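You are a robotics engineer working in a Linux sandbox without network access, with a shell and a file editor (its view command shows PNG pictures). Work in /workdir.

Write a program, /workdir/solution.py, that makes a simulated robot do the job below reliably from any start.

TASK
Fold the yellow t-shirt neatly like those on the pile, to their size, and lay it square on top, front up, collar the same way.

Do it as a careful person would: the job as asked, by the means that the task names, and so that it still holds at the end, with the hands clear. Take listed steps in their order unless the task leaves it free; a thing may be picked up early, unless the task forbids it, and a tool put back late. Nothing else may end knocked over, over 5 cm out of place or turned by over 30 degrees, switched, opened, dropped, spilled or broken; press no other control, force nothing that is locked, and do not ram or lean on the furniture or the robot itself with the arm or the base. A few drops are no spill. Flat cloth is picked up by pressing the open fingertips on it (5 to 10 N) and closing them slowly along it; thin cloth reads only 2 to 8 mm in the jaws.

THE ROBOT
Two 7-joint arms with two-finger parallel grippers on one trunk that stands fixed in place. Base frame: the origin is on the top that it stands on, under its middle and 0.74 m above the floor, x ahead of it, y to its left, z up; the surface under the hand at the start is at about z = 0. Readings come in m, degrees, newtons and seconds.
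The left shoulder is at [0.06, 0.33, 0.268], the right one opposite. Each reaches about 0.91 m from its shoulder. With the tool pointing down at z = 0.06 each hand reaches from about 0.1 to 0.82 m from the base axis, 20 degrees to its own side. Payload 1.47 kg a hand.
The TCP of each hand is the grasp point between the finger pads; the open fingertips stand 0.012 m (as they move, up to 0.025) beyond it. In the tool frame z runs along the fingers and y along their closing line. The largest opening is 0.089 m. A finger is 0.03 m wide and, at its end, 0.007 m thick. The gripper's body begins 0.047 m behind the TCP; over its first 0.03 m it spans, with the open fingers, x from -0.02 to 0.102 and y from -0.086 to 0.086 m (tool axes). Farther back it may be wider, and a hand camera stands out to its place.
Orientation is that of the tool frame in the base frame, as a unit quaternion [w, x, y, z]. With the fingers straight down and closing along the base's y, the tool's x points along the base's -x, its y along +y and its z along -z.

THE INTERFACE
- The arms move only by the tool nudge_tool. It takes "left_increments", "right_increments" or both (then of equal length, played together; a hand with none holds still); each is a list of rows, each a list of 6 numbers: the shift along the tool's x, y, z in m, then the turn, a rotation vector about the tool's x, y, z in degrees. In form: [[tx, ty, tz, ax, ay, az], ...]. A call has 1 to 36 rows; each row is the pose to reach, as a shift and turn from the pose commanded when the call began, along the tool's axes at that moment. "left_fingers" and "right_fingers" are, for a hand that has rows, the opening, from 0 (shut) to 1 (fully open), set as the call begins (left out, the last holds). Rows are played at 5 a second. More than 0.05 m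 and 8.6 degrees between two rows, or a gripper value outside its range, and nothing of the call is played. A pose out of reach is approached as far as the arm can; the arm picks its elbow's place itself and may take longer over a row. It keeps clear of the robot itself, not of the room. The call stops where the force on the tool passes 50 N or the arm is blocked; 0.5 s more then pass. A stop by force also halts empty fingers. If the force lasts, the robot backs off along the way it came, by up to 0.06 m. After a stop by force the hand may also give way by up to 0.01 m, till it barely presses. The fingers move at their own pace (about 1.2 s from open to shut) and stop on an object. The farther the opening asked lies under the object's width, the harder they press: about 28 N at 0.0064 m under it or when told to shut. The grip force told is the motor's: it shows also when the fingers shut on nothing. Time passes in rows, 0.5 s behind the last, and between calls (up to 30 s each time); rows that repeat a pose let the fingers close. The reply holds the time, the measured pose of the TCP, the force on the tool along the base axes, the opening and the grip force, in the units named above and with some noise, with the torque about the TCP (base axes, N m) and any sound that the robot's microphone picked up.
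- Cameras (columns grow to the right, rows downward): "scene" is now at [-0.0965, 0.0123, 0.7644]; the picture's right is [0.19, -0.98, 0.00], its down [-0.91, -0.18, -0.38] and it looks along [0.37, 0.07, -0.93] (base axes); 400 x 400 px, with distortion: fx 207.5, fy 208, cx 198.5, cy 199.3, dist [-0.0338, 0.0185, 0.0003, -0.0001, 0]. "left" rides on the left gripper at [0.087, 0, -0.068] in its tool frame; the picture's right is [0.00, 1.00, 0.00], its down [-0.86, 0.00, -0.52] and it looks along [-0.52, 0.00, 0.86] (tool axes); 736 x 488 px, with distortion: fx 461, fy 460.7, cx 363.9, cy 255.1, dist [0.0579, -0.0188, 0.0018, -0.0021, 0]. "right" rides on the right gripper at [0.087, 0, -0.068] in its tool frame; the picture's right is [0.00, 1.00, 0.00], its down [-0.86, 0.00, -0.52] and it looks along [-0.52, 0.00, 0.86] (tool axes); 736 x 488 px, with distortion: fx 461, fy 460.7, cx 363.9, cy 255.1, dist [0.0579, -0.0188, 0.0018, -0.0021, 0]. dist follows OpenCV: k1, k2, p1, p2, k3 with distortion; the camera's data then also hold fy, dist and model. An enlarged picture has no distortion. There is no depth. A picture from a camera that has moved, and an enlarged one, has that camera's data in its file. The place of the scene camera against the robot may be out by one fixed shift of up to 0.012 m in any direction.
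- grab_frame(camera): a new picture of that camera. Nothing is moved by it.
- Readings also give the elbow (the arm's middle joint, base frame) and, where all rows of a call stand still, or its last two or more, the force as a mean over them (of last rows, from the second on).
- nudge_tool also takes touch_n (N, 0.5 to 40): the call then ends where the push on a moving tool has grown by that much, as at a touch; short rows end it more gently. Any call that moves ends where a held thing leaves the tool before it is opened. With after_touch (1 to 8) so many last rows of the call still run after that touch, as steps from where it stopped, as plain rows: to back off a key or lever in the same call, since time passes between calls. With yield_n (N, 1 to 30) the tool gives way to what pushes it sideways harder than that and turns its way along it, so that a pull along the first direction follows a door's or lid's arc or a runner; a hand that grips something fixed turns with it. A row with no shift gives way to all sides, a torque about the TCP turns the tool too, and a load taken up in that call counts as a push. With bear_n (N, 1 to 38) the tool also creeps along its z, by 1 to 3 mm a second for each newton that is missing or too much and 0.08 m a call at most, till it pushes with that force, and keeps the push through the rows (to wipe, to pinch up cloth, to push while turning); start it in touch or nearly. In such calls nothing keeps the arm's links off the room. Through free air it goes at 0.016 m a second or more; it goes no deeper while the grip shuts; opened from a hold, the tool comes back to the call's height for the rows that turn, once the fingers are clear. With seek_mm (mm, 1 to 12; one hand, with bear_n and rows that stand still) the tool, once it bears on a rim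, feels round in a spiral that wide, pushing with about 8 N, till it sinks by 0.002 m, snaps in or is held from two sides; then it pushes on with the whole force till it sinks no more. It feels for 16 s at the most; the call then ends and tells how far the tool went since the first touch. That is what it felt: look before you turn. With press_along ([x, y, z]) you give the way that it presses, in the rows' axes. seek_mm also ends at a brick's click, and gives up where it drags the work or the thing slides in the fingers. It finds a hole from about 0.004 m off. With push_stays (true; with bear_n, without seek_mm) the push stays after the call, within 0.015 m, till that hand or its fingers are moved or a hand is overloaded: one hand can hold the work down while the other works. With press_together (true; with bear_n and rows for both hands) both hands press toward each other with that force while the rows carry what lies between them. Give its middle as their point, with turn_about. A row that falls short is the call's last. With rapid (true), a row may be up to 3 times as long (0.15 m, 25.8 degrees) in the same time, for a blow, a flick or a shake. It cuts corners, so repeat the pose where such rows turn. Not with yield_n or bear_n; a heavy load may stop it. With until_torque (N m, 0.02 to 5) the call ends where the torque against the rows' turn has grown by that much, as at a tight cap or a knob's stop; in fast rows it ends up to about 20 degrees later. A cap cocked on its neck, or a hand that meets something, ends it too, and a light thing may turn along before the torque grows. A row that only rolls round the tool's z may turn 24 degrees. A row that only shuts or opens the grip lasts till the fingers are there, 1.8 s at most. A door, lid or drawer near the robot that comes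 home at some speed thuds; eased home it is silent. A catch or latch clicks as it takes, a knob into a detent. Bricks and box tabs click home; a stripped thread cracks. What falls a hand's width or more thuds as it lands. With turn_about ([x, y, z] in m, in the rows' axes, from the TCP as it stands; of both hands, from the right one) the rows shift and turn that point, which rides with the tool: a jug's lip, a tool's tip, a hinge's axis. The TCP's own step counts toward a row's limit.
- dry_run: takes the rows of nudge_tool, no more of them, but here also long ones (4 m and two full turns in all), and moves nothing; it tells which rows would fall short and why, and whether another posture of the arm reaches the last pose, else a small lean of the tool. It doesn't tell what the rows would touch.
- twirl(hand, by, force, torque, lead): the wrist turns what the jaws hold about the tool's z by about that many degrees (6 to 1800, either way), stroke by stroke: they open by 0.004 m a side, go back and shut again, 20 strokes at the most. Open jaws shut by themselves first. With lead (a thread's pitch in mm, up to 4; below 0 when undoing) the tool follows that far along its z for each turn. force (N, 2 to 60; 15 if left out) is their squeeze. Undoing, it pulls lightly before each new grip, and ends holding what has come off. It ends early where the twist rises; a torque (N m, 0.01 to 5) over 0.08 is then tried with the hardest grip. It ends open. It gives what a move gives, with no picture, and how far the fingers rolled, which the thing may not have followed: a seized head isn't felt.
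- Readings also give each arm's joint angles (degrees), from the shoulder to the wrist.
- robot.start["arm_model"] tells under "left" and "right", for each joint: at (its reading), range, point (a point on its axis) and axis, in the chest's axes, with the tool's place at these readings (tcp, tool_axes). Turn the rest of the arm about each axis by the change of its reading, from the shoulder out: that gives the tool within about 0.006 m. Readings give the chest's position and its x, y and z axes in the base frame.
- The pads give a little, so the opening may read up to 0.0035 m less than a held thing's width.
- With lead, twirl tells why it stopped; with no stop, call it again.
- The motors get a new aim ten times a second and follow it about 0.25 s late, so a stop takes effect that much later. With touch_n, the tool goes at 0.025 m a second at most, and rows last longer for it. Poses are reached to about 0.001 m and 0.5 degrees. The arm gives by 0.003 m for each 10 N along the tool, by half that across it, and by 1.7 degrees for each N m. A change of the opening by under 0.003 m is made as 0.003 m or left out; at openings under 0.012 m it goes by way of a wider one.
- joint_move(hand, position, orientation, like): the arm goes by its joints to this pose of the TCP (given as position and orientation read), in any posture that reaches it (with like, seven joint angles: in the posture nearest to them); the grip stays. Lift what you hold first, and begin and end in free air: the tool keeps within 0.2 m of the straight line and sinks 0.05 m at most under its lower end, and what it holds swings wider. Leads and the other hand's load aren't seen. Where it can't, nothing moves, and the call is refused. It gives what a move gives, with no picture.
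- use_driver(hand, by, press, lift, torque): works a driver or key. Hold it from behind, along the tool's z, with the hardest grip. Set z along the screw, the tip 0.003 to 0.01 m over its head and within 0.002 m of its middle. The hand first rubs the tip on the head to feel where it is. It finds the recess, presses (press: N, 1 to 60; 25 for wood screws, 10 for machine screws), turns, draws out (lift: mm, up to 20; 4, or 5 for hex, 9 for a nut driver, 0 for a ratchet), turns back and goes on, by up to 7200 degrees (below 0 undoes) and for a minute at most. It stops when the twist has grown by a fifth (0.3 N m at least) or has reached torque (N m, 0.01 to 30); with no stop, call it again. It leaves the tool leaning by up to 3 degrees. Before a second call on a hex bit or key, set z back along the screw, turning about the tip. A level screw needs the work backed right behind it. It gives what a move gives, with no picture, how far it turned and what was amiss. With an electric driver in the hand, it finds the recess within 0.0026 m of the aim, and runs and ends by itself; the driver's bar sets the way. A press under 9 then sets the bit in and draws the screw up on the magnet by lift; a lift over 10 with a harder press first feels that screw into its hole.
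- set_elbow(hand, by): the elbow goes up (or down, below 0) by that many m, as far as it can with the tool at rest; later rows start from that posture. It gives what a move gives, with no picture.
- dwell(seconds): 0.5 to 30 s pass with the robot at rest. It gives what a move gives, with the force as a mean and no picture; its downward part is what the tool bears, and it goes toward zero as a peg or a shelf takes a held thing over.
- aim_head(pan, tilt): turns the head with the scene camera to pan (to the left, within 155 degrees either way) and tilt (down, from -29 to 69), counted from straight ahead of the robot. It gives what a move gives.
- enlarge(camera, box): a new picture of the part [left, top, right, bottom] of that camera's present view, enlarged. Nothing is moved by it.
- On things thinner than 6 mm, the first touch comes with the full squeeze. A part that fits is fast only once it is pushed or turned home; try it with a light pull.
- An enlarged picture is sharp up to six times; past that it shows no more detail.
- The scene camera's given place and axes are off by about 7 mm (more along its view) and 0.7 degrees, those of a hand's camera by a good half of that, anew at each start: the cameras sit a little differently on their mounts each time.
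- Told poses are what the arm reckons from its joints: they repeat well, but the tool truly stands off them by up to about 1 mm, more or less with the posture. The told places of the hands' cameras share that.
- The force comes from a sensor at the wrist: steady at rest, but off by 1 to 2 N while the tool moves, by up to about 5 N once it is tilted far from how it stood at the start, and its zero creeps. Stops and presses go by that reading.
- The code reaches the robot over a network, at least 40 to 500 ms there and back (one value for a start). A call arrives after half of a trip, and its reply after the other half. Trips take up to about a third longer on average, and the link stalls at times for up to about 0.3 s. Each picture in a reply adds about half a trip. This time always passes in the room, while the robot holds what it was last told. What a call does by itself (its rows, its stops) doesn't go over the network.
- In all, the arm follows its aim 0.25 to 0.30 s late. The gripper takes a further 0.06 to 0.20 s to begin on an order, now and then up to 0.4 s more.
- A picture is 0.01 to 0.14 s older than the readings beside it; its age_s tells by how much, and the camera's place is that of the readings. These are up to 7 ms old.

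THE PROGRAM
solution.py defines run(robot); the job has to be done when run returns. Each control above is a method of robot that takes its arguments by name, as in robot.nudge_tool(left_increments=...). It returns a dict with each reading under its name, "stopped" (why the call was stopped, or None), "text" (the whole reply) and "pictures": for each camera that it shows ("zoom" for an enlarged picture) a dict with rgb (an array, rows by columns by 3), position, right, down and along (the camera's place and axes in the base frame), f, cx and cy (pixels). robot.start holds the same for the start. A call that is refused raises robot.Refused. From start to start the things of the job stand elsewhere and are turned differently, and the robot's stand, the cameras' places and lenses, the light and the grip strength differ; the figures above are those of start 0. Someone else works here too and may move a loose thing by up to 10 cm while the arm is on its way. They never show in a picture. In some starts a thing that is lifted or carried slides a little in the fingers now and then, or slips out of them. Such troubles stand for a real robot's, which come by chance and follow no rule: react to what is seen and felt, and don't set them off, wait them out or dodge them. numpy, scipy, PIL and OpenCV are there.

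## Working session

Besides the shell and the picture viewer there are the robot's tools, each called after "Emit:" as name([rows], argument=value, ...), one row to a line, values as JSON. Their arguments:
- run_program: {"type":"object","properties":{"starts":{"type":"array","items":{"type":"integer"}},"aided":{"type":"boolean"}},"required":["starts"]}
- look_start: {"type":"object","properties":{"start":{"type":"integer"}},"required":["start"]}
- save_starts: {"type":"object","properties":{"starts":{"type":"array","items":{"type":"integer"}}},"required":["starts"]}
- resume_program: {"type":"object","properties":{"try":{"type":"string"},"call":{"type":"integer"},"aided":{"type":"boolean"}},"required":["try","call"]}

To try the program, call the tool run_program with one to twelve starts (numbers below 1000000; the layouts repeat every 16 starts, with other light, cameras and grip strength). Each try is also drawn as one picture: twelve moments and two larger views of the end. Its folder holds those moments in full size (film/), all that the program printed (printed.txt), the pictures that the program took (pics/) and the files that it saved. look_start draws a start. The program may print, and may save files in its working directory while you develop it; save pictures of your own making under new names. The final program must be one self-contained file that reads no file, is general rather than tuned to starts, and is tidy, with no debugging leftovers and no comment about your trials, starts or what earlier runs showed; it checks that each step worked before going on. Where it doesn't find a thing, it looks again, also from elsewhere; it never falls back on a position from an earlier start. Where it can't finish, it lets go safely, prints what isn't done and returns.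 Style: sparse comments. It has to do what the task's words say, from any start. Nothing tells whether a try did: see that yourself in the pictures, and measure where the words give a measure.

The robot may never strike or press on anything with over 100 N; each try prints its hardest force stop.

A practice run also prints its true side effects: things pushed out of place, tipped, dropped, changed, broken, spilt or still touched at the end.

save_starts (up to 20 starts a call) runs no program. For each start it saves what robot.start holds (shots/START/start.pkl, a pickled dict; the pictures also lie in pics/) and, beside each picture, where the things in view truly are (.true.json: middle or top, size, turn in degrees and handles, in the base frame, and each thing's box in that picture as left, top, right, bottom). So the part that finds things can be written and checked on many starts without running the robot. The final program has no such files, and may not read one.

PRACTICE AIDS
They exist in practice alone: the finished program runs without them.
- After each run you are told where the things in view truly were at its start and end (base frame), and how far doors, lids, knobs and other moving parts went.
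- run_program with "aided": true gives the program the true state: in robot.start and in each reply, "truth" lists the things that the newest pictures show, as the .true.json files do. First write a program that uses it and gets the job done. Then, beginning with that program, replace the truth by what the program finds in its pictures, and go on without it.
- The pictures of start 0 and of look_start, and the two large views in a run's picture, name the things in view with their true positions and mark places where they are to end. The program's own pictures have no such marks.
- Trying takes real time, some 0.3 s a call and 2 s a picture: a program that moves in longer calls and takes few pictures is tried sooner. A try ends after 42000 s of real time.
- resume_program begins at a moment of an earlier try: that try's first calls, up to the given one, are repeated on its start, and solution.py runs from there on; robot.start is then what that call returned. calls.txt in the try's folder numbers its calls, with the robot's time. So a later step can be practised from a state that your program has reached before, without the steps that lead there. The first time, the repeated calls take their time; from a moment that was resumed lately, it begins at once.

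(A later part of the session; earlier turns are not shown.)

Emit:
run_program(starts=[1,2,3,4,5,10,11,12], aided=true)

```text
start 1: the program ran to its end; ended at 29 s after 12 calls; force stops 0; side effects: none; picture: runs/006_start1/film.png
truly, at the start (base frame, m): yellow t-shirt middle [0.288, 0.033, 0.031], its own corners (two of the hem, then the upper outer ends) [[0.314, 0.054, 0.008], [0.288, 0.052, 0.001], [0.205, 0.096, 0.001], [0.346, -0.053, 0.002]], the middle of its top edge [0.252, 0.003, 0.002], 21% lying open; folded blue t-shirt middle [0.286, 0.284, 0.031], turned 76.0 degrees; folded green t-shirt middle [0.276, 0.284, 0.01], turned 73.0 degrees
truly, at the end (base frame, m): yellow t-shirt middle [0.24, -0.264, 0.029], its own corners (two of the hem, then the upper outer ends) [[0.316, -0.262, 0.01], [0.32, -0.254, 0.002], [0.147, -0.244, 0.003], [0.224, -0.344, 0.004]], the middle of its top edge [0.251, -0.278, 0.033], 21% lying open; folded blue t-shirt middle [0.286, 0.284, 0.031], turned 76.0 degrees; folded green t-shirt middle [0.276, 0.284, 0.01], turned 73.0 degrees
, -18, 72, 163, 40, 27, 121] 
   r [0.341, -0.043, 0.029, -46.156, 0.09, 0.211] F[0.2, 1.1, 5.1] w0.0041 g28.0 q[0, 14, 43, 142, -21, 28, 107]
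lifted t=19.8 real=470 None 
   l [0.359, 0.112, 0.5, 79.127, -0.223, -0.63] F[-0.6, -19.0, -0.7] w0.0077 g20.3 q[-5, -14, 31, 83, 8, 108, 107] 
   r [0.356, -0.27, 0.498, -79.699, -0.073, 0.807] F[0.4, 19.4, -0.4] w0.0032 g27.8 q[-16, -25, 16, 94, 8, 110, 81]
 {'name': 'yellow t-shirt', 'centre': [0.367, -0.07, 0.414], 'corners': [[0.405, -0.259, 0.455], [0.363, 0.133, 0.473], [0.356, 0.133, 0.467], [0.36, -0.288, 0.47]], 'top_z': 0.494, 'own_corners': [[0.431, -0.12, 0.243], [0.411, 0.064, 0.279], [0.36, 0.115, 0.474], [0.357, -0.274, 0.475]], 'lies_open': 0.2, 'neck': [0.364, -0.105, 0.385]}
taut t=21.3 real=529 stopped in row 1 (left hand): the force on the tool changed by as much as was asked; the commanded pose now lies on the row's line, as far along as the tool got 
   l [0.362, 0.123, 0.499, 79.45, -0.353, -0.293] F[-0.6, 0.0, 0.3] w0.0003 g0.0 q[-6, -14, 30, 83, 8, 109, 105] 
   r [0.357, -0.281, 0.499, -79.861, -0.074, -0.088] F[0.4, 0.2, -0.7] w0.0032 g27.7 q[-16, -25, 16, 93, 7, 110, 80]
 {'name': 'yellow t-shirt', 'centre': [0.346, -0.299, 0.291], 'corners': [[0.45, -0.367, 0.197], [0.329, -0.229, 0.295], [0.252, -0.276, 0.167], [0.368, -0.463, 0.219]], 'top_z': 0.49, 'own_corners': [[0.429, -0.384, 0.229], [0.406, -0.388, 0.152], [0.284, -0.298, 0.152], [0.358, -0.286, 0.476]], 'lies_open': 0.17, 'neck': [0.357, -0.279, 0.303]}
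laid t=23.5 real=598 stopped in row 8 (right hand): the arm was blocked (upper arm on something outside); the commanded pose is now the measured one 
   l [0.242, 0.115, 0.408, 80.506, -0.256, 0.835] F[-0.9, -0.7, 1.6] w0.0003 g0.1 q[0, -42, 28, 116, 18, 102, 105] 
   r [0.244, -0.277, 0.405, -80.506, -1.817, 0.337] F[0.3, 0.0, -0.7] w0.0032 g28.2 q[-13, -52, 12, 125, 10, 107, 77]
away t=28.7 real=687 None 
   l [0.449, 0.5, 0.25, 40.133, 0.186, -0.176] F[-0.2, 0.2, -0.1] w0.0491 g0.0 q[-39, -9, 15, 123, 3, 66, 14] 
   r [0.45, -0.5, 0.25, -39.731, 0.078, 0.215] F[0.6, 0.0, -0.5] w0.0500 g0.3 q[-37, -9, 12, 123, 2, 66, 14]
 {'name': 'yellow t-shirt', 'centre': [0.24, -0.264, 0.029], 'corners': [[0.343, -0.296, 0.018], [0.279, -0.162, 0.01], [0.139, -0.233, 0.002], [0.197, -0.351, 0.065]], 'top_z': 0.105, 'own_corners': [[0.316, -0.262, 0.01], [0.32, -0.254, 0.002], [0.147, -0.244, 0.003], [0.224, -0.344, 0.004]], 'lies_open': 0.21, 'neck': [0.251, -0.278, 0.033]}
wall 18:07:02

start 2: the program ran to its end; ended at 31 s after 12 calls; force stops 0; side effects: none; picture: runs/006_start2/film.png
truly, at the start (base frame, m): yellow t-shirt middle [0.373, 0.003, 0.031], its own corners (two of the hem, then the upper outer ends) [[0.407, 0.001, 0.008], [0.386, 0.017, 0.001], [0.353, 0.105, 0.001], [0.358, -0.1, 0.002]], the middle of its top edge [0.326, 0.004, 0.002], 21% lying open; folded blue t-shirt middle [0.302, 0.289, 0.031], turned 74.0 degrees; folded green t-shirt middle [0.293, 0.288, 0.01], turned 71.0 degrees
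truly, at the end (base frame, m): yellow t-shirt middle [0.216, 0.053, 0.02], its own corners (two of the hem, then the upper outer ends) [[0.201, -0.016, 0.001], [0.271, 0.184, 0.002], [0.244, 0.212, 0.04], [0.189, -0.188, 0.001]], the middle of its top edge [0.14, 0.054, 0.002], 33% lying open; folded blue t-shirt middle [0.302, 0.289, 0.031], turned 74.0 degrees; folded green t-shirt middle [0.293, 0.288, 0.01], turned 71.0 degrees
, 11, 52, 147, -19, 27, 145] 
   r [0.36, -0.087, 0.029, -88.055, -0.003, 0.162] F[-0.1, 0.3, 6.2] w0.0028 g7.2 q[-14, 12, 50, 145, -21, 27, 143]
lifted t=21.8 real=553 None 
   l [0.361, 0.122, 0.499, 80.022, -0.221, 0.263] F[0.1, -0.3, -0.1] w0.0036 g27.8 q[-15, -16, 37, 83, 10, 109, 104] 
   r [0.358, -0.279, 0.499, -80.594, -0.087, 0.074] F[-0.1, 0.4, -0.1] w0.0025 g6.4 q[-17, -25, 16, 93, 7, 110, 81]
 {'name': 'yellow t-shirt', 'centre': [0.361, -0.033, 0.381], 'corners': [[0.394, 0.154, 0.265], [0.365, 0.157, 0.47], [0.355, -0.294, 0.47], [0.368, -0.294, 0.472]], 'top_z': 0.488, 'own_corners': [[0.354, -0.119, 0.177], [0.384, 0.158, 0.267], [0.373, 0.143, 0.459], [0.355, -0.294, 0.47]], 'lies_open': 0.17, 'neck': [0.341, -0.068, 0.333]}
taut t=23.6 real=631 stopped in row 1 (right hand): the force on the tool changed by as much as was asked; the commanded pose now lies on the row's line, as far along as the tool got 
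   l [0.361, 0.141, 0.499, 80.022, -0.309, 0.19] F[0.3, -2.0, -0.1] w0.0039 g28.2 q[-15, -18, 34, 85, 10, 109, 101] 
   r [0.359, -0.298, 0.499, -80.183, -0.06, -0.249] F[-0.3, 2.5, 0.1] w0.0025 g6.8 q[-17, -25, 14, 94, 6, 110, 78]
 {'name': 'yellow t-shirt', 'centre': [0.363, -0.032, 0.397], 'corners': [[0.39, 0.148, 0.262], [0.363, 0.175, 0.469], [0.362, -0.318, 0.474], [0.362, -0.318, 0.474]], 'top_z': 0.488, 'own_corners': [[0.372, -0.139, 0.205], [0.38, 0.153, 0.263], [0.371, 0.16, 0.458], [0.358, -0.31, 0.467]], 'lies_open': 0.16, 'neck': [0.337, -0.068, 0.353]}
laid t=25.7 real=735 stopped in row 8 (right hand): the arm was blocked (upper arm on something outside); the commanded pose is now the measured one 
   l [0.235, 0.134, 0.424, 80.022, -0.397, 0.116] F[0.2, -1.0, -0.3] w0.0036 g28.1 q[-7, -46, 27, 115, 21, 107, 98] 
   r [0.236, -0.294, 0.426, -80.183, -0.674, 0.267] F[0.2, 1.3, 0.1] w0.0025 g6.1 q[-15, -52, 10, 122, 8, 110, 74]
away t=31.1 real=813 None 
   l [0.451, 0.5, 0.251, 39.878, 0.078, -0.215] F[0.2, 0.0, -0.1] w0.0504 g0.0 q[-52, -10, 26, 122, 5, 66, 12] 
   r [0.451, -0.501, 0.251, -40.133, 0.176, -0.186] F[0.0, 0.5, 0.2] w0.0496 g0.1 q[-36, -9, 12, 123, 2, 65, 14]
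 {'name': 'yellow t-shirt', 'centre': [0.216, 0.053, 0.02], 'corners': [[0.285, 0.187, 0.01], [0.232, 0.232, 0.044], [0.185, -0.19, 0.006], [0.222, -0.178, 0.002]], 'top_z': 0.074, 'own_corners': [[0.201, -0.016, 0.001], [0.271, 0.184, 0.002], [0.244, 0.212, 0.04], [0.189, -0.188, 0.001]], 'lies_open': 0.33, 'neck': [0.14, 0.054, 0.002]}
wall 18:09:09

start 3: the program ran to its end; ended at 34 s after 12 calls; force stops 0; side effects: none; picture: runs/006_start3/film.png
truly, at the start (base frame, m): yellow t-shirt middle [0.288, -0.124, 0.031], its own corners (two of the hem, then the upper outer ends) [[0.322, -0.119, 0.008], [0.298, -0.108, 0.001], [0.247, -0.029, 0.001], [0.297, -0.228, 0.002]], the middle of its top edge [0.242, -0.133, 0.002], 22% lying open; folded blue t-shirt middle [0.342, 0.227, 0.031], turned 113.0 degrees; folded green t-shirt middle [0.334, 0.22, 0.01], turned 111.0 degrees
truly, at the end (base frame, m): yellow t-shirt middle [0.226, 0.033, 0.019], its own corners (two of the hem, then the upper outer ends) [[0.244, -0.008, 0.001], [0.206, 0.115, 0.002], [0.185, 0.175, 0.009], [0.222, -0.214, 0.003]], the middle of its top edge [0.144, 0.022, 0.002], 34% lying open; folded blue t-shirt middle [0.342, 0.227, 0.031], turned 113.0 degrees; folded green t-shirt middle [0.334, 0.22, 0.01], turned 111.0 degrees
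22, 137, 39, 34, 121] 
   r [0.297, -0.211, 0.029, -75.871, 0.05, 0.251] F[0.5, 0.9, 5.5] w0.0065 g18.1 q[-9, -15, 43, 169, 26, 23, 84]
lifted t=22.1 real=528 None 
   l [0.359, 0.117, 0.498, 80.183, -0.295, 0.351] F[0.0, -0.7, -0.7] w0.0076 g22.9 q[-10, -15, 35, 83, 9, 109, 106] 
   r [0.36, -0.281, 0.497, -79.861, -0.411, 0.045] F[-0.2, 0.4, 0.0] w0.0035 g27.3 q[-16, -24, 15, 93, 7, 110, 80]
 {'name': 'yellow t-shirt', 'centre': [0.356, -0.036, 0.421], 'corners': [[0.365, 0.146, 0.482], [0.353, 0.145, 0.486], [0.362, -0.303, 0.473], [0.366, -0.303, 0.481]], 'top_z': 0.507, 'own_corners': [[0.355, -0.073, 0.219], [0.331, 0.036, 0.411], [0.362, 0.131, 0.481], [0.36, -0.291, 0.472]], 'lies_open': 0.18, 'neck': [0.324, -0.066, 0.352]}
taut t=23.9 real=623 stopped in row 1 (right hand): the force on the tool changed by as much as was asked; the commanded pose now lies on the row's line, as far along as the tool got 
   l [0.358, 0.129, 0.5, 80.183, -0.295, 0.351] F[0.1, -2.4, -0.6] w0.0076 g23.0 q[-10, -16, 33, 84, 9, 109, 104] 
   r [0.36, -0.293, 0.498, -79.861, -0.425, 0.206] F[-0.2, 2.4, -0.2] w0.0035 g28.0 q[-16, -24, 14, 93, 6, 110, 78]
 {'name': 'yellow t-shirt', 'centre': [0.356, -0.034, 0.429], 'corners': [[0.365, 0.158, 0.483], [0.352, 0.157, 0.487], [0.362, -0.315, 0.474], [0.366, -0.315, 0.481]], 'top_z': 0.507, 'own_corners': [[0.361, -0.078, 0.232], [0.335, 0.038, 0.418], [0.361, 0.143, 0.482], [0.361, -0.303, 0.473]], 'lies_open': 0.18, 'neck': [0.332, -0.068, 0.366]}
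laid t=27.2 real=803 stopped in row 8 (right hand): the arm was blocked (upper arm on something outside); the commanded pose is now the measured one 
   l [0.24, 0.127, 0.412, 80.022, -0.133, 0.337] F[0.1, -1.1, -0.6] w0.0076 g22.7 q[-4, -45, 28, 117, 19, 104, 101] 
   r [0.255, -0.283, 0.408, -80.022, -1.642, 0.182] F[-0.4, 1.2, -0.2] w0.0035 g27.4 q[-14, -50, 12, 124, 9, 106, 76]
away t=33.3 real=880 None 
   l [0.451, 0.499, 0.25, 40.24, 0.294, -0.136] F[0.1, -0.1, -0.2] w0.0505 g0.1 q[-49, -10, 24, 123, 4, 65, 12] 
   r [0.45, -0.5, 0.25, -39.77, -0.294, -0.138] F[-0.1, -0.1, 0.5] w0.0500 g0.0 q[-36, -9, 12, 123, 1, 66, 14]
 {'name': 'yellow t-shirt', 'centre': [0.226, 0.033, 0.019], 'corners': [[0.238, -0.218, 0.002], [0.236, 0.181, 0.048], [0.158, 0.181, 0.008], [0.222, -0.214, 0.003]], 'top_z': 0.069, 'own_corners': [[0.244, -0.008, 0.001], [0.206, 0.115, 0.002], [0.185, 0.175, 0.009], [0.222, -0.214, 0.003]], 'lies_open': 0.34, 'neck': [0.144, 0.022, 0.002]}
wall 18:10:19

start 4: the program ran to its end; ended at 38 s after 12 calls; force stops 0; side effects: none; picture: runs/006_start4/film.png
truly, at the start (base frame, m): yellow t-shirt middle [0.245, -0.019, 0.031], its own corners (two of the hem, then the upper outer ends) [[0.275, -0.003, 0.008], [0.249, 0.0, 0.001], [0.176, 0.059, 0.001], [0.285, -0.114, 0.002]], the middle of its top edge [0.204, -0.041, 0.002], 21% lying open; folded blue t-shirt middle [0.313, 0.312, 0.031], turned 93.0 degrees; folded green t-shirt middle [0.302, 0.307, 0.01], turned 90.0 degrees
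truly, at the end (base frame, m): yellow t-shirt middle [0.238, 0.017, 0.02], its own corners (two of the hem, then the upper outer ends) [[0.252, -0.039, 0.002], [0.251, 0.197, 0.002], [0.232, 0.182, 0.018], [0.245, -0.239, 0.004]], the middle of its top edge [0.167, 0.0, 0.004], 32% lying open; folded blue t-shirt middle [0.313, 0.312, 0.031], turned 93.0 degrees; folded green t-shirt middle [0.302, 0.307, 0.01], turned 90.0 degrees
12, -29, 89, 157, 56, 36, 110] 
   r [0.287, -0.098, 0.027, -57.742, 0.819, 1.249] F[2.4, 0.9, 19.1] w0.0072 g10.7 q[-14, -3, 61, 159, 8, 20, 97]
lifted t=25.0 real=802 None 
   l [0.364, 0.119, 0.493, 79.699, -0.675, 0.63] F[-0.4, -0.6, -0.7] w0.0075 g21.8 q[-13, -15, 36, 84, 9, 109, 105] 
   r [0.36, -0.276, 0.497, -80.022, -0.796, -1.127] F[0.2, 0.3, -0.4] w0.0023 g24.6 q[-16, -24, 17, 93, 6, 110, 81]
 {'name': 'yellow t-shirt', 'centre': [0.359, -0.037, 0.381], 'corners': [[0.363, -0.296, 0.475], [0.362, 0.156, 0.256], [0.339, 0.158, 0.258], [0.363, -0.296, 0.475]], 'top_z': 0.488, 'own_corners': [[0.382, -0.12, 0.172], [0.351, 0.157, 0.257], [0.364, 0.126, 0.469], [0.36, -0.281, 0.475]], 'lies_open': 0.18, 'neck': [0.341, -0.062, 0.335]}
taut t=27.6 real=913 stopped in row 1 (right hand): the force on the tool changed by as much as was asked; the commanded pose now lies on the row's line, as far along as the tool got 
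   l [0.363, 0.14, 0.494, 79.699, -0.778, 0.395] F[0.0, -2.0, -0.7] w0.0075 g22.2 q[-13, -17, 33, 86, 10, 109, 101] 
   r [0.36, -0.299, 0.498, -80.022, -0.884, -1.053] F[0.1, 2.3, -0.2] w0.0023 g25.1 q[-16, -24, 14, 93, 5, 110, 78]
 {'name': 'yellow t-shirt', 'centre': [0.361, -0.037, 0.401], 'corners': [[0.363, -0.318, 0.476], [0.371, 0.16, 0.47], [0.36, 0.163, 0.463], [0.363, -0.318, 0.476]], 'top_z': 0.489, 'own_corners': [[0.375, -0.133, 0.203], [0.365, 0.146, 0.256], [0.363, 0.146, 0.47], [0.36, -0.304, 0.475]], 'lies_open': 0.13, 'neck': [0.347, -0.068, 0.358]}
laid t=31.3 real=1040 stopped in row 8 (right hand): the arm was blocked (upper arm on something outside); the commanded pose is now the measured one 
   l [0.241, 0.134, 0.408, 79.773, -0.484, 0.043] F[0.2, -1.4, -0.8] w0.0075 g22.4 q[-6, -46, 28, 118, 20, 104, 98] 
   r [0.256, -0.297, 0.407, -80.022, -1.2, 0.708] F[-0.2, 1.6, -0.3] w0.0023 g24.9 q[-14, -50, 10, 125, 8, 106, 74]
away t=37.4 real=1089 None 
   l [0.45, 0.5, 0.251, 40.133, -0.255, 0.029] F[0.0, -0.3, -0.4] w0.0497 g0.0 q[-49, -10, 24, 122, 4, 66, 12] 
   r [0.45, -0.5, 0.25, -40.133, -0.176, 0.186] F[-0.1, 0.2, -0.2] w0.0497 g0.1 q[-34, -9, 10, 123, 1, 66, 15]
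 {'name': 'yellow t-shirt', 'centre': [0.238, 0.017, 0.02], 'corners': [[0.261, -0.24, 0.003], [0.271, 0.188, 0.02], [0.21, 0.194, 0.008], [0.245, -0.239, 0.004]], 'top_z': 0.065, 'own_corners': [[0.252, -0.039, 0.002], [0.251, 0.197, 0.002], [0.232, 0.182, 0.018], [0.245, -0.239, 0.004]], 'lies_open': 0.32, 'neck': [0.167, 0.0, 0.004]}
wall 18:13:44

start 5: the program ran to its end; ended at 32 s after 12 calls; force stops 0; side effects: none; picture: runs/006_start5/film.png
truly, at the start (base frame, m): yellow t-shirt middle [0.357, 0.056, 0.031], its own corners (two of the hem, then the upper outer ends) [[0.39, 0.064, 0.008], [0.366, 0.074, 0.001], [0.31, 0.149, 0.001], [0.373, -0.046, 0.002]], the middle of its top edge [0.312, 0.045, 0.002], 21% lying open; folded blue t-shirt middle [0.325, 0.365, 0.031], turned 119.0 degrees; folded green t-shirt middle [0.319, 0.36, 0.01], turned 117.0 degrees
truly, at the end (base frame, m): yellow t-shirt middle [0.235, -0.021, 0.018], its own corners (two of the hem, then the upper outer ends) [[0.24, -0.112, 0.001], [0.263, 0.129, 0.001], [0.247, 0.16, 0.001], [0.243, -0.271, 0.007]], the middle of its top edge [0.137, -0.046, 0.002], 36% lying open; folded blue t-shirt middle [0.325, 0.365, 0.031], turned 119.0 degrees; folded green t-shirt middle [0.319, 0.36, 0.01], turned 117.0 degrees
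9 g17.2 q[-34, -4, 73, 158, 11, 21, 136] 
   r [0.374, -0.034, 0.028, -72.021, 0.362, 0.303] F[0.4, 0.1, 7.7] w0.0027 g10.6 q[-1, 20, 43, 136, -27, 31, 134]
lifted t=22.0 real=688 None 
   l [0.356, 0.12, 0.492, 80.183, -0.517, 0.614] F[0.4, -0.6, -0.8] w0.0042 g28.1 q[-13, -17, 36, 85, 10, 108, 105] 
   r [0.36, -0.28, 0.497, -79.861, -0.235, -0.102] F[0.3, -0.2, -0.7] w0.0019 g9.1 q[-16, -24, 16, 94, 7, 110, 80]
 {'name': 'yellow t-shirt', 'centre': [0.358, -0.034, 0.375], 'corners': [[0.384, 0.144, 0.454], [0.357, 0.15, 0.47], [0.363, -0.299, 0.472], [0.364, -0.299, 0.472]], 'top_z': 0.482, 'own_corners': [[0.364, -0.117, 0.171], [0.405, 0.098, 0.261], [0.368, 0.146, 0.45], [0.361, -0.29, 0.469]], 'lies_open': 0.17, 'neck': [0.328, -0.067, 0.325]}
taut t=24.0 real=769 stopped in row 1 (right hand): the force on the tool changed by as much as was asked; the commanded pose now lies on the row's line, as far along as the tool got 
   l [0.357, 0.141, 0.493, 79.861, -0.441, 0.527] F[0.2, -2.1, -0.3] w0.0042 g27.7 q[-13, -19, 32, 87, 10, 109, 101] 
   r [0.36, -0.302, 0.497, -80.022, -0.397, -0.116] F[0.2, 2.2, -0.4] w0.0019 g9.1 q[-17, -25, 14, 94, 6, 110, 77]
 {'name': 'yellow t-shirt', 'centre': [0.361, -0.032, 0.395], 'corners': [[0.383, 0.165, 0.452], [0.358, 0.17, 0.472], [0.362, -0.321, 0.48], [0.362, -0.321, 0.48]], 'top_z': 0.483, 'own_corners': [[0.387, -0.13, 0.205], [0.395, 0.127, 0.261], [0.366, 0.165, 0.45], [0.36, -0.31, 0.47]], 'lies_open': 0.17, 'neck': [0.326, -0.069, 0.35]}
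laid t=26.9 real=872 stopped in row 7 (right hand): the arm was blocked (upper arm on something outside); the commanded pose is now the measured one 
   l [0.241, 0.136, 0.408, 80.096, -0.53, 0.453] F[0.3, -1.5, -0.3] w0.0042 g28.0 q[-6, -46, 27, 118, 20, 104, 98] 
   r [0.256, -0.298, 0.407, -80.022, -1.246, 0.298] F[-0.1, 1.5, -0.3] w0.0019 g9.1 q[-14, -50, 10, 125, 8, 106, 74]
away t=31.9 real=934 None 
   l [0.45, 0.5, 0.25, 40.133, 0.118, -0.323] F[0.2, 0.1, -0.1] w0.0502 g0.1 q[-50, -10, 24, 123, 5, 66, 12] 
   r [0.45, -0.5, 0.25, -40.24, 0.294, 0.136] F[0.2, 0.2, 0.1] w0.0505 g0.2 q[-35, -9, 10, 123, 2, 65, 14]
 {'name': 'yellow t-shirt', 'centre': [0.235, -0.021, 0.018], 'corners': [[0.252, -0.276, 0.005], [0.27, 0.162, 0.031], [0.23, 0.178, 0.015], [0.234, -0.262, 0.007]], 'top_z': 0.055, 'own_corners': [[0.24, -0.112, 0.001], [0.263, 0.129, 0.001], [0.247, 0.16, 0.001], [0.243, -0.271, 0.007]], 'lies_open': 0.36, 'neck': [0.137, -0.046, 0.002]}
wall 18:11:54

start 10: the program ran to its end; ended at 32 s after 12 calls; force stops 0; side effects: none; picture: runs/006_start10/film.png
truly, at the start (base frame, m): yellow t-shirt middle [0.281, 0.013, 0.031], its own corners (two of the hem, then the upper outer ends) [[0.314, 0.023, 0.008], [0.288, 0.031, 0.001], [0.227, 0.102, 0.001], [0.304, -0.088, 0.002]], the middle of its top edge [0.237, -0.001, 0.002], 21% lying open; folded blue t-shirt middle [0.293, 0.267, 0.031], turned 109.0 degrees; folded green t-shirt middle [0.284, 0.257, 0.01], turned 106.0 degrees
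truly, at the end (base frame, m): yellow t-shirt middle [0.554, -0.03, -0.003], its own corners (two of the hem, then the upper outer ends) [[0.379, -0.092, 0.007], [0.516, 0.069, 0.014], [0.589, 0.139, -0.019], [0.589, -0.283, -0.037]], the middle of its top edge [0.481, -0.062, 0.006], 40% lying open; folded blue t-shirt middle [0.293, 0.267, 0.031], turned 109.0 degrees; folded green t-shirt middle [0.284, 0.257, 0.01], turned 106.0 degrees
, 126]
shut t=19.0 real=494 None 
   l [0.237, 0.085, 0.032, 96.162, -0.162, -0.009] F[-0.7, -0.2, 5.9] w0.0078 g22.9 q[-18, -21, 81, 160, 44, 31, 118] 
   r [0.3, -0.067, 0.03, -67.984, -0.126, 0.223] F[0.7, -0.4, 5.1] w0.0041 g10.3 q[-16, 7, 61, 152, -14, 24, 126]
lifted t=22.3 real=671 None 
   l [0.36, 0.119, 0.499, 80.096, -0.032, 0.572] F[0.4, -0.5, -0.6] w0.0070 g21.9 q[-12, -15, 36, 83, 9, 109, 105] 
   r [0.36, -0.28, 0.499, -80.022, 0.088, -0.074] F[0.2, 1.0, -0.1] w0.0033 g8.2 q[-15, -25, 15, 93, 6, 110, 80]
 {'name': 'yellow t-shirt', 'centre': [0.359, -0.034, 0.416], 'corners': [[0.38, 0.138, 0.449], [0.356, 0.157, 0.471], [0.362, -0.299, 0.474], [0.366, -0.303, 0.479]], 'top_z': 0.497, 'own_corners': [[0.348, -0.075, 0.223], [0.346, 0.063, 0.386], [0.365, 0.139, 0.466], [0.361, -0.29, 0.476]], 'lies_open': 0.2, 'neck': [0.329, -0.065, 0.345]}
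taut t=24.0 real=764 stopped in row 1 (left hand): the force on the tool changed by as much as was asked; the commanded pose now lies on the row's line, as far along as the tool got 
   l [0.359, 0.13, 0.499, 79.861, 0.029, 0.323] F[-0.1, -2.2, -0.5] w0.0070 g22.5 q[-12, -17, 34, 84, 9, 109, 103] 
   r [0.36, -0.292, 0.499, -80.022, 0.088, -0.074] F[0.5, 2.7, 0.3] w0.0033 g8.2 q[-16, -25, 14, 94, 6, 110, 79]
 {'name': 'yellow t-shirt', 'centre': [0.359, -0.032, 0.423], 'corners': [[0.384, 0.147, 0.449], [0.356, 0.168, 0.47], [0.363, -0.311, 0.484], [0.366, -0.314, 0.476]], 'top_z': 0.496, 'own_corners': [[0.359, -0.08, 0.233], [0.347, 0.066, 0.389], [0.365, 0.15, 0.465], [0.361, -0.302, 0.476]], 'lies_open': 0.18, 'neck': [0.333, -0.067, 0.356]}
laid t=28.5 real=965 None 
   l [0.601, 0.124, 0.041, 79.773, -0.014, -0.161] F[0.2, -0.9, 0.7] w0.0070 g21.7 q[-9, 40, 35, 100, -29, 48, 119] 
   r [0.599, -0.285, 0.039, -79.861, -0.308, -0.19] F[-0.1, 1.2, 0.9] w0.0033 g8.9 q[-15, 30, 21, 110, -16, 41, 95]
away t=32.3 real=1035 None 
   l [0.448, 0.5, 0.25, 40.387, -0.068, -0.147] F[0.5, 0.5, 0.2] w0.0496 g0.2 q[-51, -10, 25, 123, 5, 66, 12] 
   r [0.449, -0.501, 0.249, -39.878, 0.225, 0.284] F[0.1, 0.0, 0.5] w0.0503 g0.0 q[-36, -9, 12, 123, 2, 65, 14]
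 {'name': 'yellow t-shirt', 'centre': [0.554, -0.03, -0.003], 'corners': [[0.623, 0.146, -0.021], [0.438, 0.056, 0.014], [0.374, -0.103, 0.008], [0.597, -0.283, -0.048]], 'top_z': 0.036, 'own_corners': [[0.379, -0.092, 0.007], [0.516, 0.069, 0.014], [0.589, 0.139, -0.019], [0.589, -0.283, -0.037]], 'lies_open': 0.4, 'neck': [0.481, -0.062, 0.006]}
wall 18:12:52

start 11: the program ran to its end; ended at 33 s after 12 calls; force stops 0; side effects: child tee on the floor; picture: runs/006_start11/film.png
truly, at the start (base frame, m): yellow t-shirt middle [0.306, -0.014, 0.031], its own corners (two of the hem, then the upper outer ends) [[0.339, -0.012, 0.008], [0.316, 0.002, 0.001], [0.272, 0.084, 0.001], [0.306, -0.118, 0.002]], the middle of its top edge [0.259, -0.019, 0.002], 22% lying open; folded blue t-shirt middle [0.301, 0.326, 0.031], turned 92.0 degrees; folded green t-shirt middle [0.291, 0.321, 0.01], turned 90.0 degrees
truly, at the end (base frame, m): yellow t-shirt middle [0.525, -0.005, -0.729], its own corners (two of the hem, then the upper outer ends) [[0.603, -0.011, -0.716], [0.627, 0.155, -0.73], [0.532, 0.131, -0.737], [0.518, -0.228, -0.739]], the middle of its top edge [0.608, -0.013, -0.73], 40% lying open; folded blue t-shirt middle [0.301, 0.326, 0.031], turned 92.0 degrees; folded green t-shirt middle [0.291, 0.321, 0.01], turned 90.0 degrees
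hut t=17.6 real=403 None 
   l [0.284, 0.062, 0.03, 99.332, 0.638, -0.843] F[-0.5, 3.8, 32.3] w0.0076 g19.8 q[-49, -11, 103, 153, 26, 25, 130] 
   r [0.311, -0.093, 0.028, -80.345, 0.518, 0.613] F[-1.5, -0.7, 23.8] w0.0036 g21.2 q[-23, 4, 65, 155, -10, 22, 131]
lifted t=21.7 real=632 None 
   l [0.356, 0.116, 0.492, 80.022, -0.266, 0.674] F[0.0, -0.3, -0.9] w0.0076 g18.7 q[-10, -16, 34, 85, 9, 108, 106] 
   r [0.357, -0.28, 0.496, -80.096, -0.429, -0.688] F[-0.3, 0.8, -0.4] w0.0024 g22.0 q[-16, -25, 16, 94, 6, 110, 81]
 {'name': 'yellow t-shirt', 'centre': [0.358, -0.036, 0.406], 'corners': [[0.37, -0.296, 0.468], [0.364, 0.15, 0.473], [0.349, 0.15, 0.474], [0.359, -0.3, 0.479]], 'top_z': 0.495, 'own_corners': [[0.372, -0.076, 0.206], [0.348, 0.06, 0.379], [0.36, 0.139, 0.465], [0.358, -0.29, 0.477]], 'lies_open': 0.18, 'neck': [0.337, -0.07, 0.339]}
taut t=23.5 real=725 stopped in row 1 (left hand): the force on the tool changed by as much as was asked; the commanded pose now lies on the row's line, as far along as the tool got 
   l [0.356, 0.128, 0.493, 80.022, -0.266, 0.674] F[0.0, -1.8, -0.5] w0.0076 g18.5 q[-10, -17, 33, 86, 9, 108, 104] 
   r [0.357, -0.29, 0.497, -80.096, -0.355, -0.6] F[-0.2, 2.0, -0.2] w0.0024 g21.6 q[-16, -25, 15, 94, 6, 110, 79]
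 {'name': 'yellow t-shirt', 'centre': [0.359, -0.034, 0.416], 'corners': [[0.367, -0.309, 0.479], [0.364, 0.162, 0.474], [0.354, 0.166, 0.472], [0.36, -0.311, 0.48]], 'top_z': 0.496, 'own_corners': [[0.37, -0.086, 0.222], [0.348, 0.062, 0.385], [0.361, 0.151, 0.466], [0.358, -0.301, 0.477]], 'lies_open': 0.19, 'neck': [0.339, -0.07, 0.353]}
laid t=28.2 real=929 None 
   l [0.6, 0.124, 0.04, 79.861, 0.088, 0.074] F[-0.3, -0.8, 0.7] w0.0076 g19.2 q[-7, 39, 32, 100, -27, 47, 118] 
   r [0.601, -0.282, 0.039, -80.022, 0.176, -0.147] F[-0.4, 1.2, 0.3] w0.0024 g22.2 q[-15, 31, 21, 110, -17, 41, 96]
away t=32.9 real=1017 None 
   l [0.451, 0.501, 0.251, 40.133, -0.108, -0.039] F[0.0, 0.0, -0.3] w0.0499 g0.0 q[-48, -9, 23, 122, 4, 66, 13] 
   r [0.451, -0.501, 0.25, -40.133, -0.284, 0.226] F[0.2, 0.4, 0.1] w0.0499 g0.0 q[-38, -8, 13, 122, 2, 66, 14]
 {'name': 'yellow t-shirt', 'centre': [0.525, -0.005, -0.729], 'corners': [[0.632, 0.154, -0.738], [0.458, 0.15, -0.739], [0.508, -0.235, -0.731], [0.558, -0.202, -0.735]], 'top_z': -0.695, 'own_corners': [[0.603, -0.011, -0.716], [0.627, 0.155, -0.73], [0.532, 0.131, -0.737], [0.518, -0.228, -0.739]], 'lies_open': 0.4, 'neck': [0.608, -0.013, -0.73]}
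wall 18:12:34

start 12: the program ran to its end; ended at 30 s after 12 calls; force stops 0; side effects: child tee on the floor; picture: runs/006_start12/film.png
truly, at the start (base frame, m): yellow t-shirt middle [0.267, -0.053, 0.031], its own corners (two of the hem, then the upper outer ends) [[0.299, -0.04, 0.008], [0.273, -0.034, 0.001], [0.206, 0.032, 0.001], [0.297, -0.152, 0.002]], the middle of its top edge [0.224, -0.071, 0.002], 21% lying open; folded blue t-shirt middle [0.281, 0.277, 0.031], turned 92.0 degrees; folded green t-shirt middle [0.271, 0.272, 0.01], turned 90.0 degrees
truly, at the end (base frame, m): yellow t-shirt middle [0.611, -0.204, -0.721], its own corners (two of the hem, then the upper outer ends) [[0.667, -0.076, -0.73], [0.622, -0.122, -0.734], [0.768, -0.19, -0.731], [0.56, -0.347, -0.729]], the middle of its top edge [0.586, -0.168, -0.702], 27% lying open; folded blue t-shirt middle [0.281, 0.277, 0.031], turned 92.0 degrees; folded green t-shirt middle [0.271, 0.272, 0.01], turned 90.0 degrees
, 92]
shut t=15.8 real=281 None 
   l [0.213, 0.023, 0.029, 86.676, 0.153, -0.329] F[0.6, -0.5, 5.8] w0.0072 g23.9 q[-28, -21, 98, 152, 44, 31, 118] 
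   r [0.296, -0.141, 0.027, -63.756, 0.242, 0.389] F[1.0, 0.5, 5.3] w0.0040 g28.2 q[-12, -7, 54, 163, 17, 21, 90]
lifted t=18.9 real=425 None 
   l [0.36, 0.114, 0.499, 79.773, 0.014, 0.161] F[-0.1, -9.7, -0.6] w0.0072 g23.6 q[-11, -15, 35, 83, 9, 109, 106] 
   r [0.359, -0.274, 0.499, -79.45, -0.176, 0.146] F[0.4, 10.0, 0.0] w0.0036 g28.2 q[-16, -24, 16, 93, 7, 110, 81]
 {'name': 'yellow t-shirt', 'centre': [0.357, -0.058, 0.43], 'corners': [[0.374, -0.286, 0.464], [0.392, 0.117, 0.458], [0.36, 0.14, 0.481], [0.362, -0.294, 0.477]], 'top_z': 0.504, 'own_corners': [[0.404, -0.104, 0.238], [0.336, 0.031, 0.39], [0.361, 0.122, 0.478], [0.359, -0.281, 0.481]], 'lies_open': 0.21, 'neck': [0.324, -0.097, 0.386]}
taut t=20.8 real=504 stopped in row 1 (left hand): the force on the tool changed by as much as was asked; the commanded pose now lies on the row's line, as far along as the tool got 
   l [0.36, 0.116, 0.5, 79.45, -0.088, -0.073] F[0.0, -8.8, -0.6] w0.0072 g23.6 q[-11, -15, 35, 83, 9, 109, 105] 
   r [0.359, -0.273, 0.5, -79.288, -0.265, 0.219] F[0.0, 8.5, 0.1] w0.0036 g27.5 q[-16, -24, 16, 93, 7, 110, 81]
 {'name': 'yellow t-shirt', 'centre': [0.354, -0.057, 0.43], 'corners': [[0.39, 0.117, 0.458], [0.361, 0.142, 0.482], [0.362, -0.293, 0.479], [0.369, -0.289, 0.469]], 'top_z': 0.504, 'own_corners': [[0.379, -0.102, 0.235], [0.333, 0.035, 0.39], [0.361, 0.123, 0.479], [0.359, -0.28, 0.482]], 'lies_open': 0.19, 'neck': [0.323, -0.096, 0.385]}
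laid t=25.8 real=774 None 
   l [0.6, 0.112, 0.039, 80.183, -0.295, 0.351] F[-0.1, -7.5, 0.0] w0.0072 g23.4 q[-6, 41, 34, 98, -29, 49, 120] 
   r [0.602, -0.273, 0.041, -80.183, 0.088, -0.074] F[0.1, 7.4, 0.2] w0.0036 g27.5 q[-15, 31, 23, 110, -18, 41, 98]
away t=29.6 real=867 None 
   l [0.447, 0.504, 0.249, 40.24, 0.441, -0.205] F[0.0, 0.0, 0.1] w0.0500 g0.0 q[-53, -10, 27, 123, 5, 65, 11] 
   r [0.448, -0.504, 0.25, -40.24, 0.136, -0.294] F[0.0, -0.1, -0.1] w0.0504 g0.0 q[-38, -9, 14, 123, 2, 65, 14]
 {'name': 'yellow t-shirt', 'centre': [0.611, -0.204, -0.721], 'corners': [[0.78, -0.193, -0.736], [0.584, -0.055, -0.724], [0.509, -0.283, -0.728], [0.559, -0.358, -0.738]], 'top_z': -0.68, 'own_corners': [[0.667, -0.076, -0.73], [0.622, -0.122, -0.734], [0.768, -0.19, -0.731], [0.56, -0.347, -0.729]], 'lies_open': 0.27, 'neck': [0.586, -0.168, -0.702]}
wall 18:10:40
```

```bash
cd /workdir; cat > dev/mont.py <<'E'
import sys,cv2,numpy as np
def mont(files,cols,w=400,out='/tmp/m.png',label=True):
    ims=[]
    for f in files:
        im=cv2.imread(f) if isinstance(f,str) else f
        if im is None: im=np.zeros((10,10,3),np.uint8)
        s=w/max(im.shape[:2]); im=cv2.resize(im,None,fx=s,fy=s,interpolation=cv2.INTER_AREA if s<1 else cv2.INTER_CUBIC)
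        if isinstance(f,str) and label: cv2.putText(im,f.replace('runs/','').replace('/pics','').replace('.png','').replace('/workdir/',''),(3,13),0,0.42,(255,255,255),1)
        ims.append(im)
    H=max(i.shape[0] for i in ims); W=max(i.shape[1] for i in ims)
    ims=[cv2.copyMakeBorder(i,0,H-i.shape[0],0,W-i.shape[1],0) for i in ims]
    while len(ims)%cols: ims.append(np.zeros_like(ims[0]))
    cv2.imwrite(out,np.vstack([np.hstack(ims[r:r+cols]) for r in range(0,len(ims),cols)]))
if __name__=='__main__': mont(sys.argv[3:],int(sys.argv[1]),int(sys.argv[2]))
E
python3 dev/mont.py 4 400 $(for s in 1 2 3 4 5 10 11 12; do ls runs/006_start$s/pics/*zoom.png | sed -n '1p;3p'; done); for s in 2 4 11; do grep -A2 -E "^(down|bear|press|shut|dir)" runs/006_start$s/printed.txt | cut -c1-150; done
```

```text
dir 91.39629656138963 {'left': array([0.35530897, 0.09322424]), 'right': array([ 0.35972933, -0.08812526])} {'left': np.float64(91.39629656138963), 'r
down t=11.8 real=66 None 
   l [0.356, 0.091, 0.033, 91.459, 0.0, 0.0] F[-0.1, 1.7, 6.5] w0.0305 g0.7 q[-17, 11, 53, 147, -19, 27, 144] 
   r [0.358, -0.087, 0.031, -88.379, -0.078, -0.244] F[-0.1, 0.2, 1.3] w0.0300 g0.3 q[-14, 12, 51, 146, -20, 28, 142]
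bear t=13.2 real=145 None 
   l [0.356, 0.091, 0.032, 91.459, 0.002, -0.162] F[-0.2, 1.4, 6.1] w0.0305 g0.2 q[-17, 11, 53, 147, -19, 27, 144] 
   r [0.358, -0.087, 0.029, -88.217, 0.003, -0.162] F[-0.9, -0.2, 5.3] w0.0300 g0.4 q[-14, 12, 50, 146, -21, 27, 143]
shut t=18.8 real=435 None 
   l [0.356, 0.09, 0.032, 91.621, 0.164, -0.16] F[0.0, -0.1, 5.3] w0.0039 g27.6 q[-16, 11, 52, 147, -19, 27, 145] 
   r [0.36, -0.087, 0.029, -88.055, -0.003, 0.162] F[-0.1, 0.3, 6.2] w0.0028 g7.2 q[-14, 12, 50, 145, -21, 27, 143]
dir 122.21961725677292 {'left': array([0.18395089, 0.05001204]), 'right': array([ 0.28034332, -0.10294038])} {'left': np.float64(83.87900931371058), '
down t=13.3 real=67 None 
   l [0.184, 0.049, 0.03, 84.0, -0.068, 0.247] F[-0.3, 0.3, 1.1] w0.0452 g0.4 q[-11, -30, 88, 157, 55, 37, 111] 
   r [0.28, -0.103, 0.031, -57.742, -0.111, -0.201] F[0.1, 0.0, 0.3] w0.0452 g0.1 q[-11, -5, 60, 160, 12, 23, 94]
press t=15.2 real=180 None 
   l [0.186, 0.048, 0.027, 84.324, 0.292, -0.664] F[1.1, 0.9, 12.2] w0.0449 g3.3 q[-13, -29, 89, 158, 56, 35, 110] 
   r [0.283, -0.101, 0.025, -57.742, 0.066, 0.356] F[0.0, 0.8, 13.3] w0.0472 g3.4 q[-14, -2, 61, 159, 6, 21, 98]
shut t=21.2 real=546 None 
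   l [0.187, 0.047, 0.029, 84.409, 0.616, -0.679] F[1.8, 0.4, 16.6] w0.0085 g23.2 q[-12, -29, 89, 157, 56, 36, 110] 
   r [0.287, -0.098, 0.027, -57.742, 0.819, 1.249] F[2.4, 0.9, 19.1] w0.0072 g10.7 q[-14, -3, 61, 159, 8, 20, 97]
dir 99.55130108392532 {'left': array([0.27855545, 0.06510487]), 'right': array([ 0.306, -0.098])} {'left': np.float64(99.52481523086202), 'right': np.
down t=12.9 real=105 None 
   l [0.278, 0.064, 0.03, 99.817, -0.498, 0.12] F[-0.8, 0.9, 5.7] w0.0456 g1.0 q[-46, -11, 101, 153, 25, 26, 131] 
   r [0.306, -0.098, 0.029, -80.345, -0.162, -0.014] F[-0.5, -0.1, 2.0] w0.0449 g0.0 q[-24, 1, 67, 155, -4, 23, 126]
press t=14.4 real=197 None 
   l [0.281, 0.062, 0.026, 99.655, 1.273, -0.624] F[0.9, 1.8, 18.7] w0.0480 g5.0 q[-50, -11, 106, 154, 27, 23, 130] 
   r [0.309, -0.096, 0.026, -80.345, 0.134, 0.337] F[-2.5, -2.9, 19.2] w0.0473 g4.5 q[-23, 4, 65, 155, -9, 22, 130]
shut t=17.6 real=403 None 
   l [0.284, 0.062, 0.03, 99.332, 0.638, -0.843] F[-0.5, 3.8, 32.3] w0.0076 g19.8 q[-49, -11, 103, 153, 26, 25, 130] 
   r [0.311, -0.093, 0.028, -80.345, 0.518, 0.613] F[-1.5, -0.7, 23.8] w0.0036 g21.2 q[-23, 4, 65, 155, -10, 22, 131]
```

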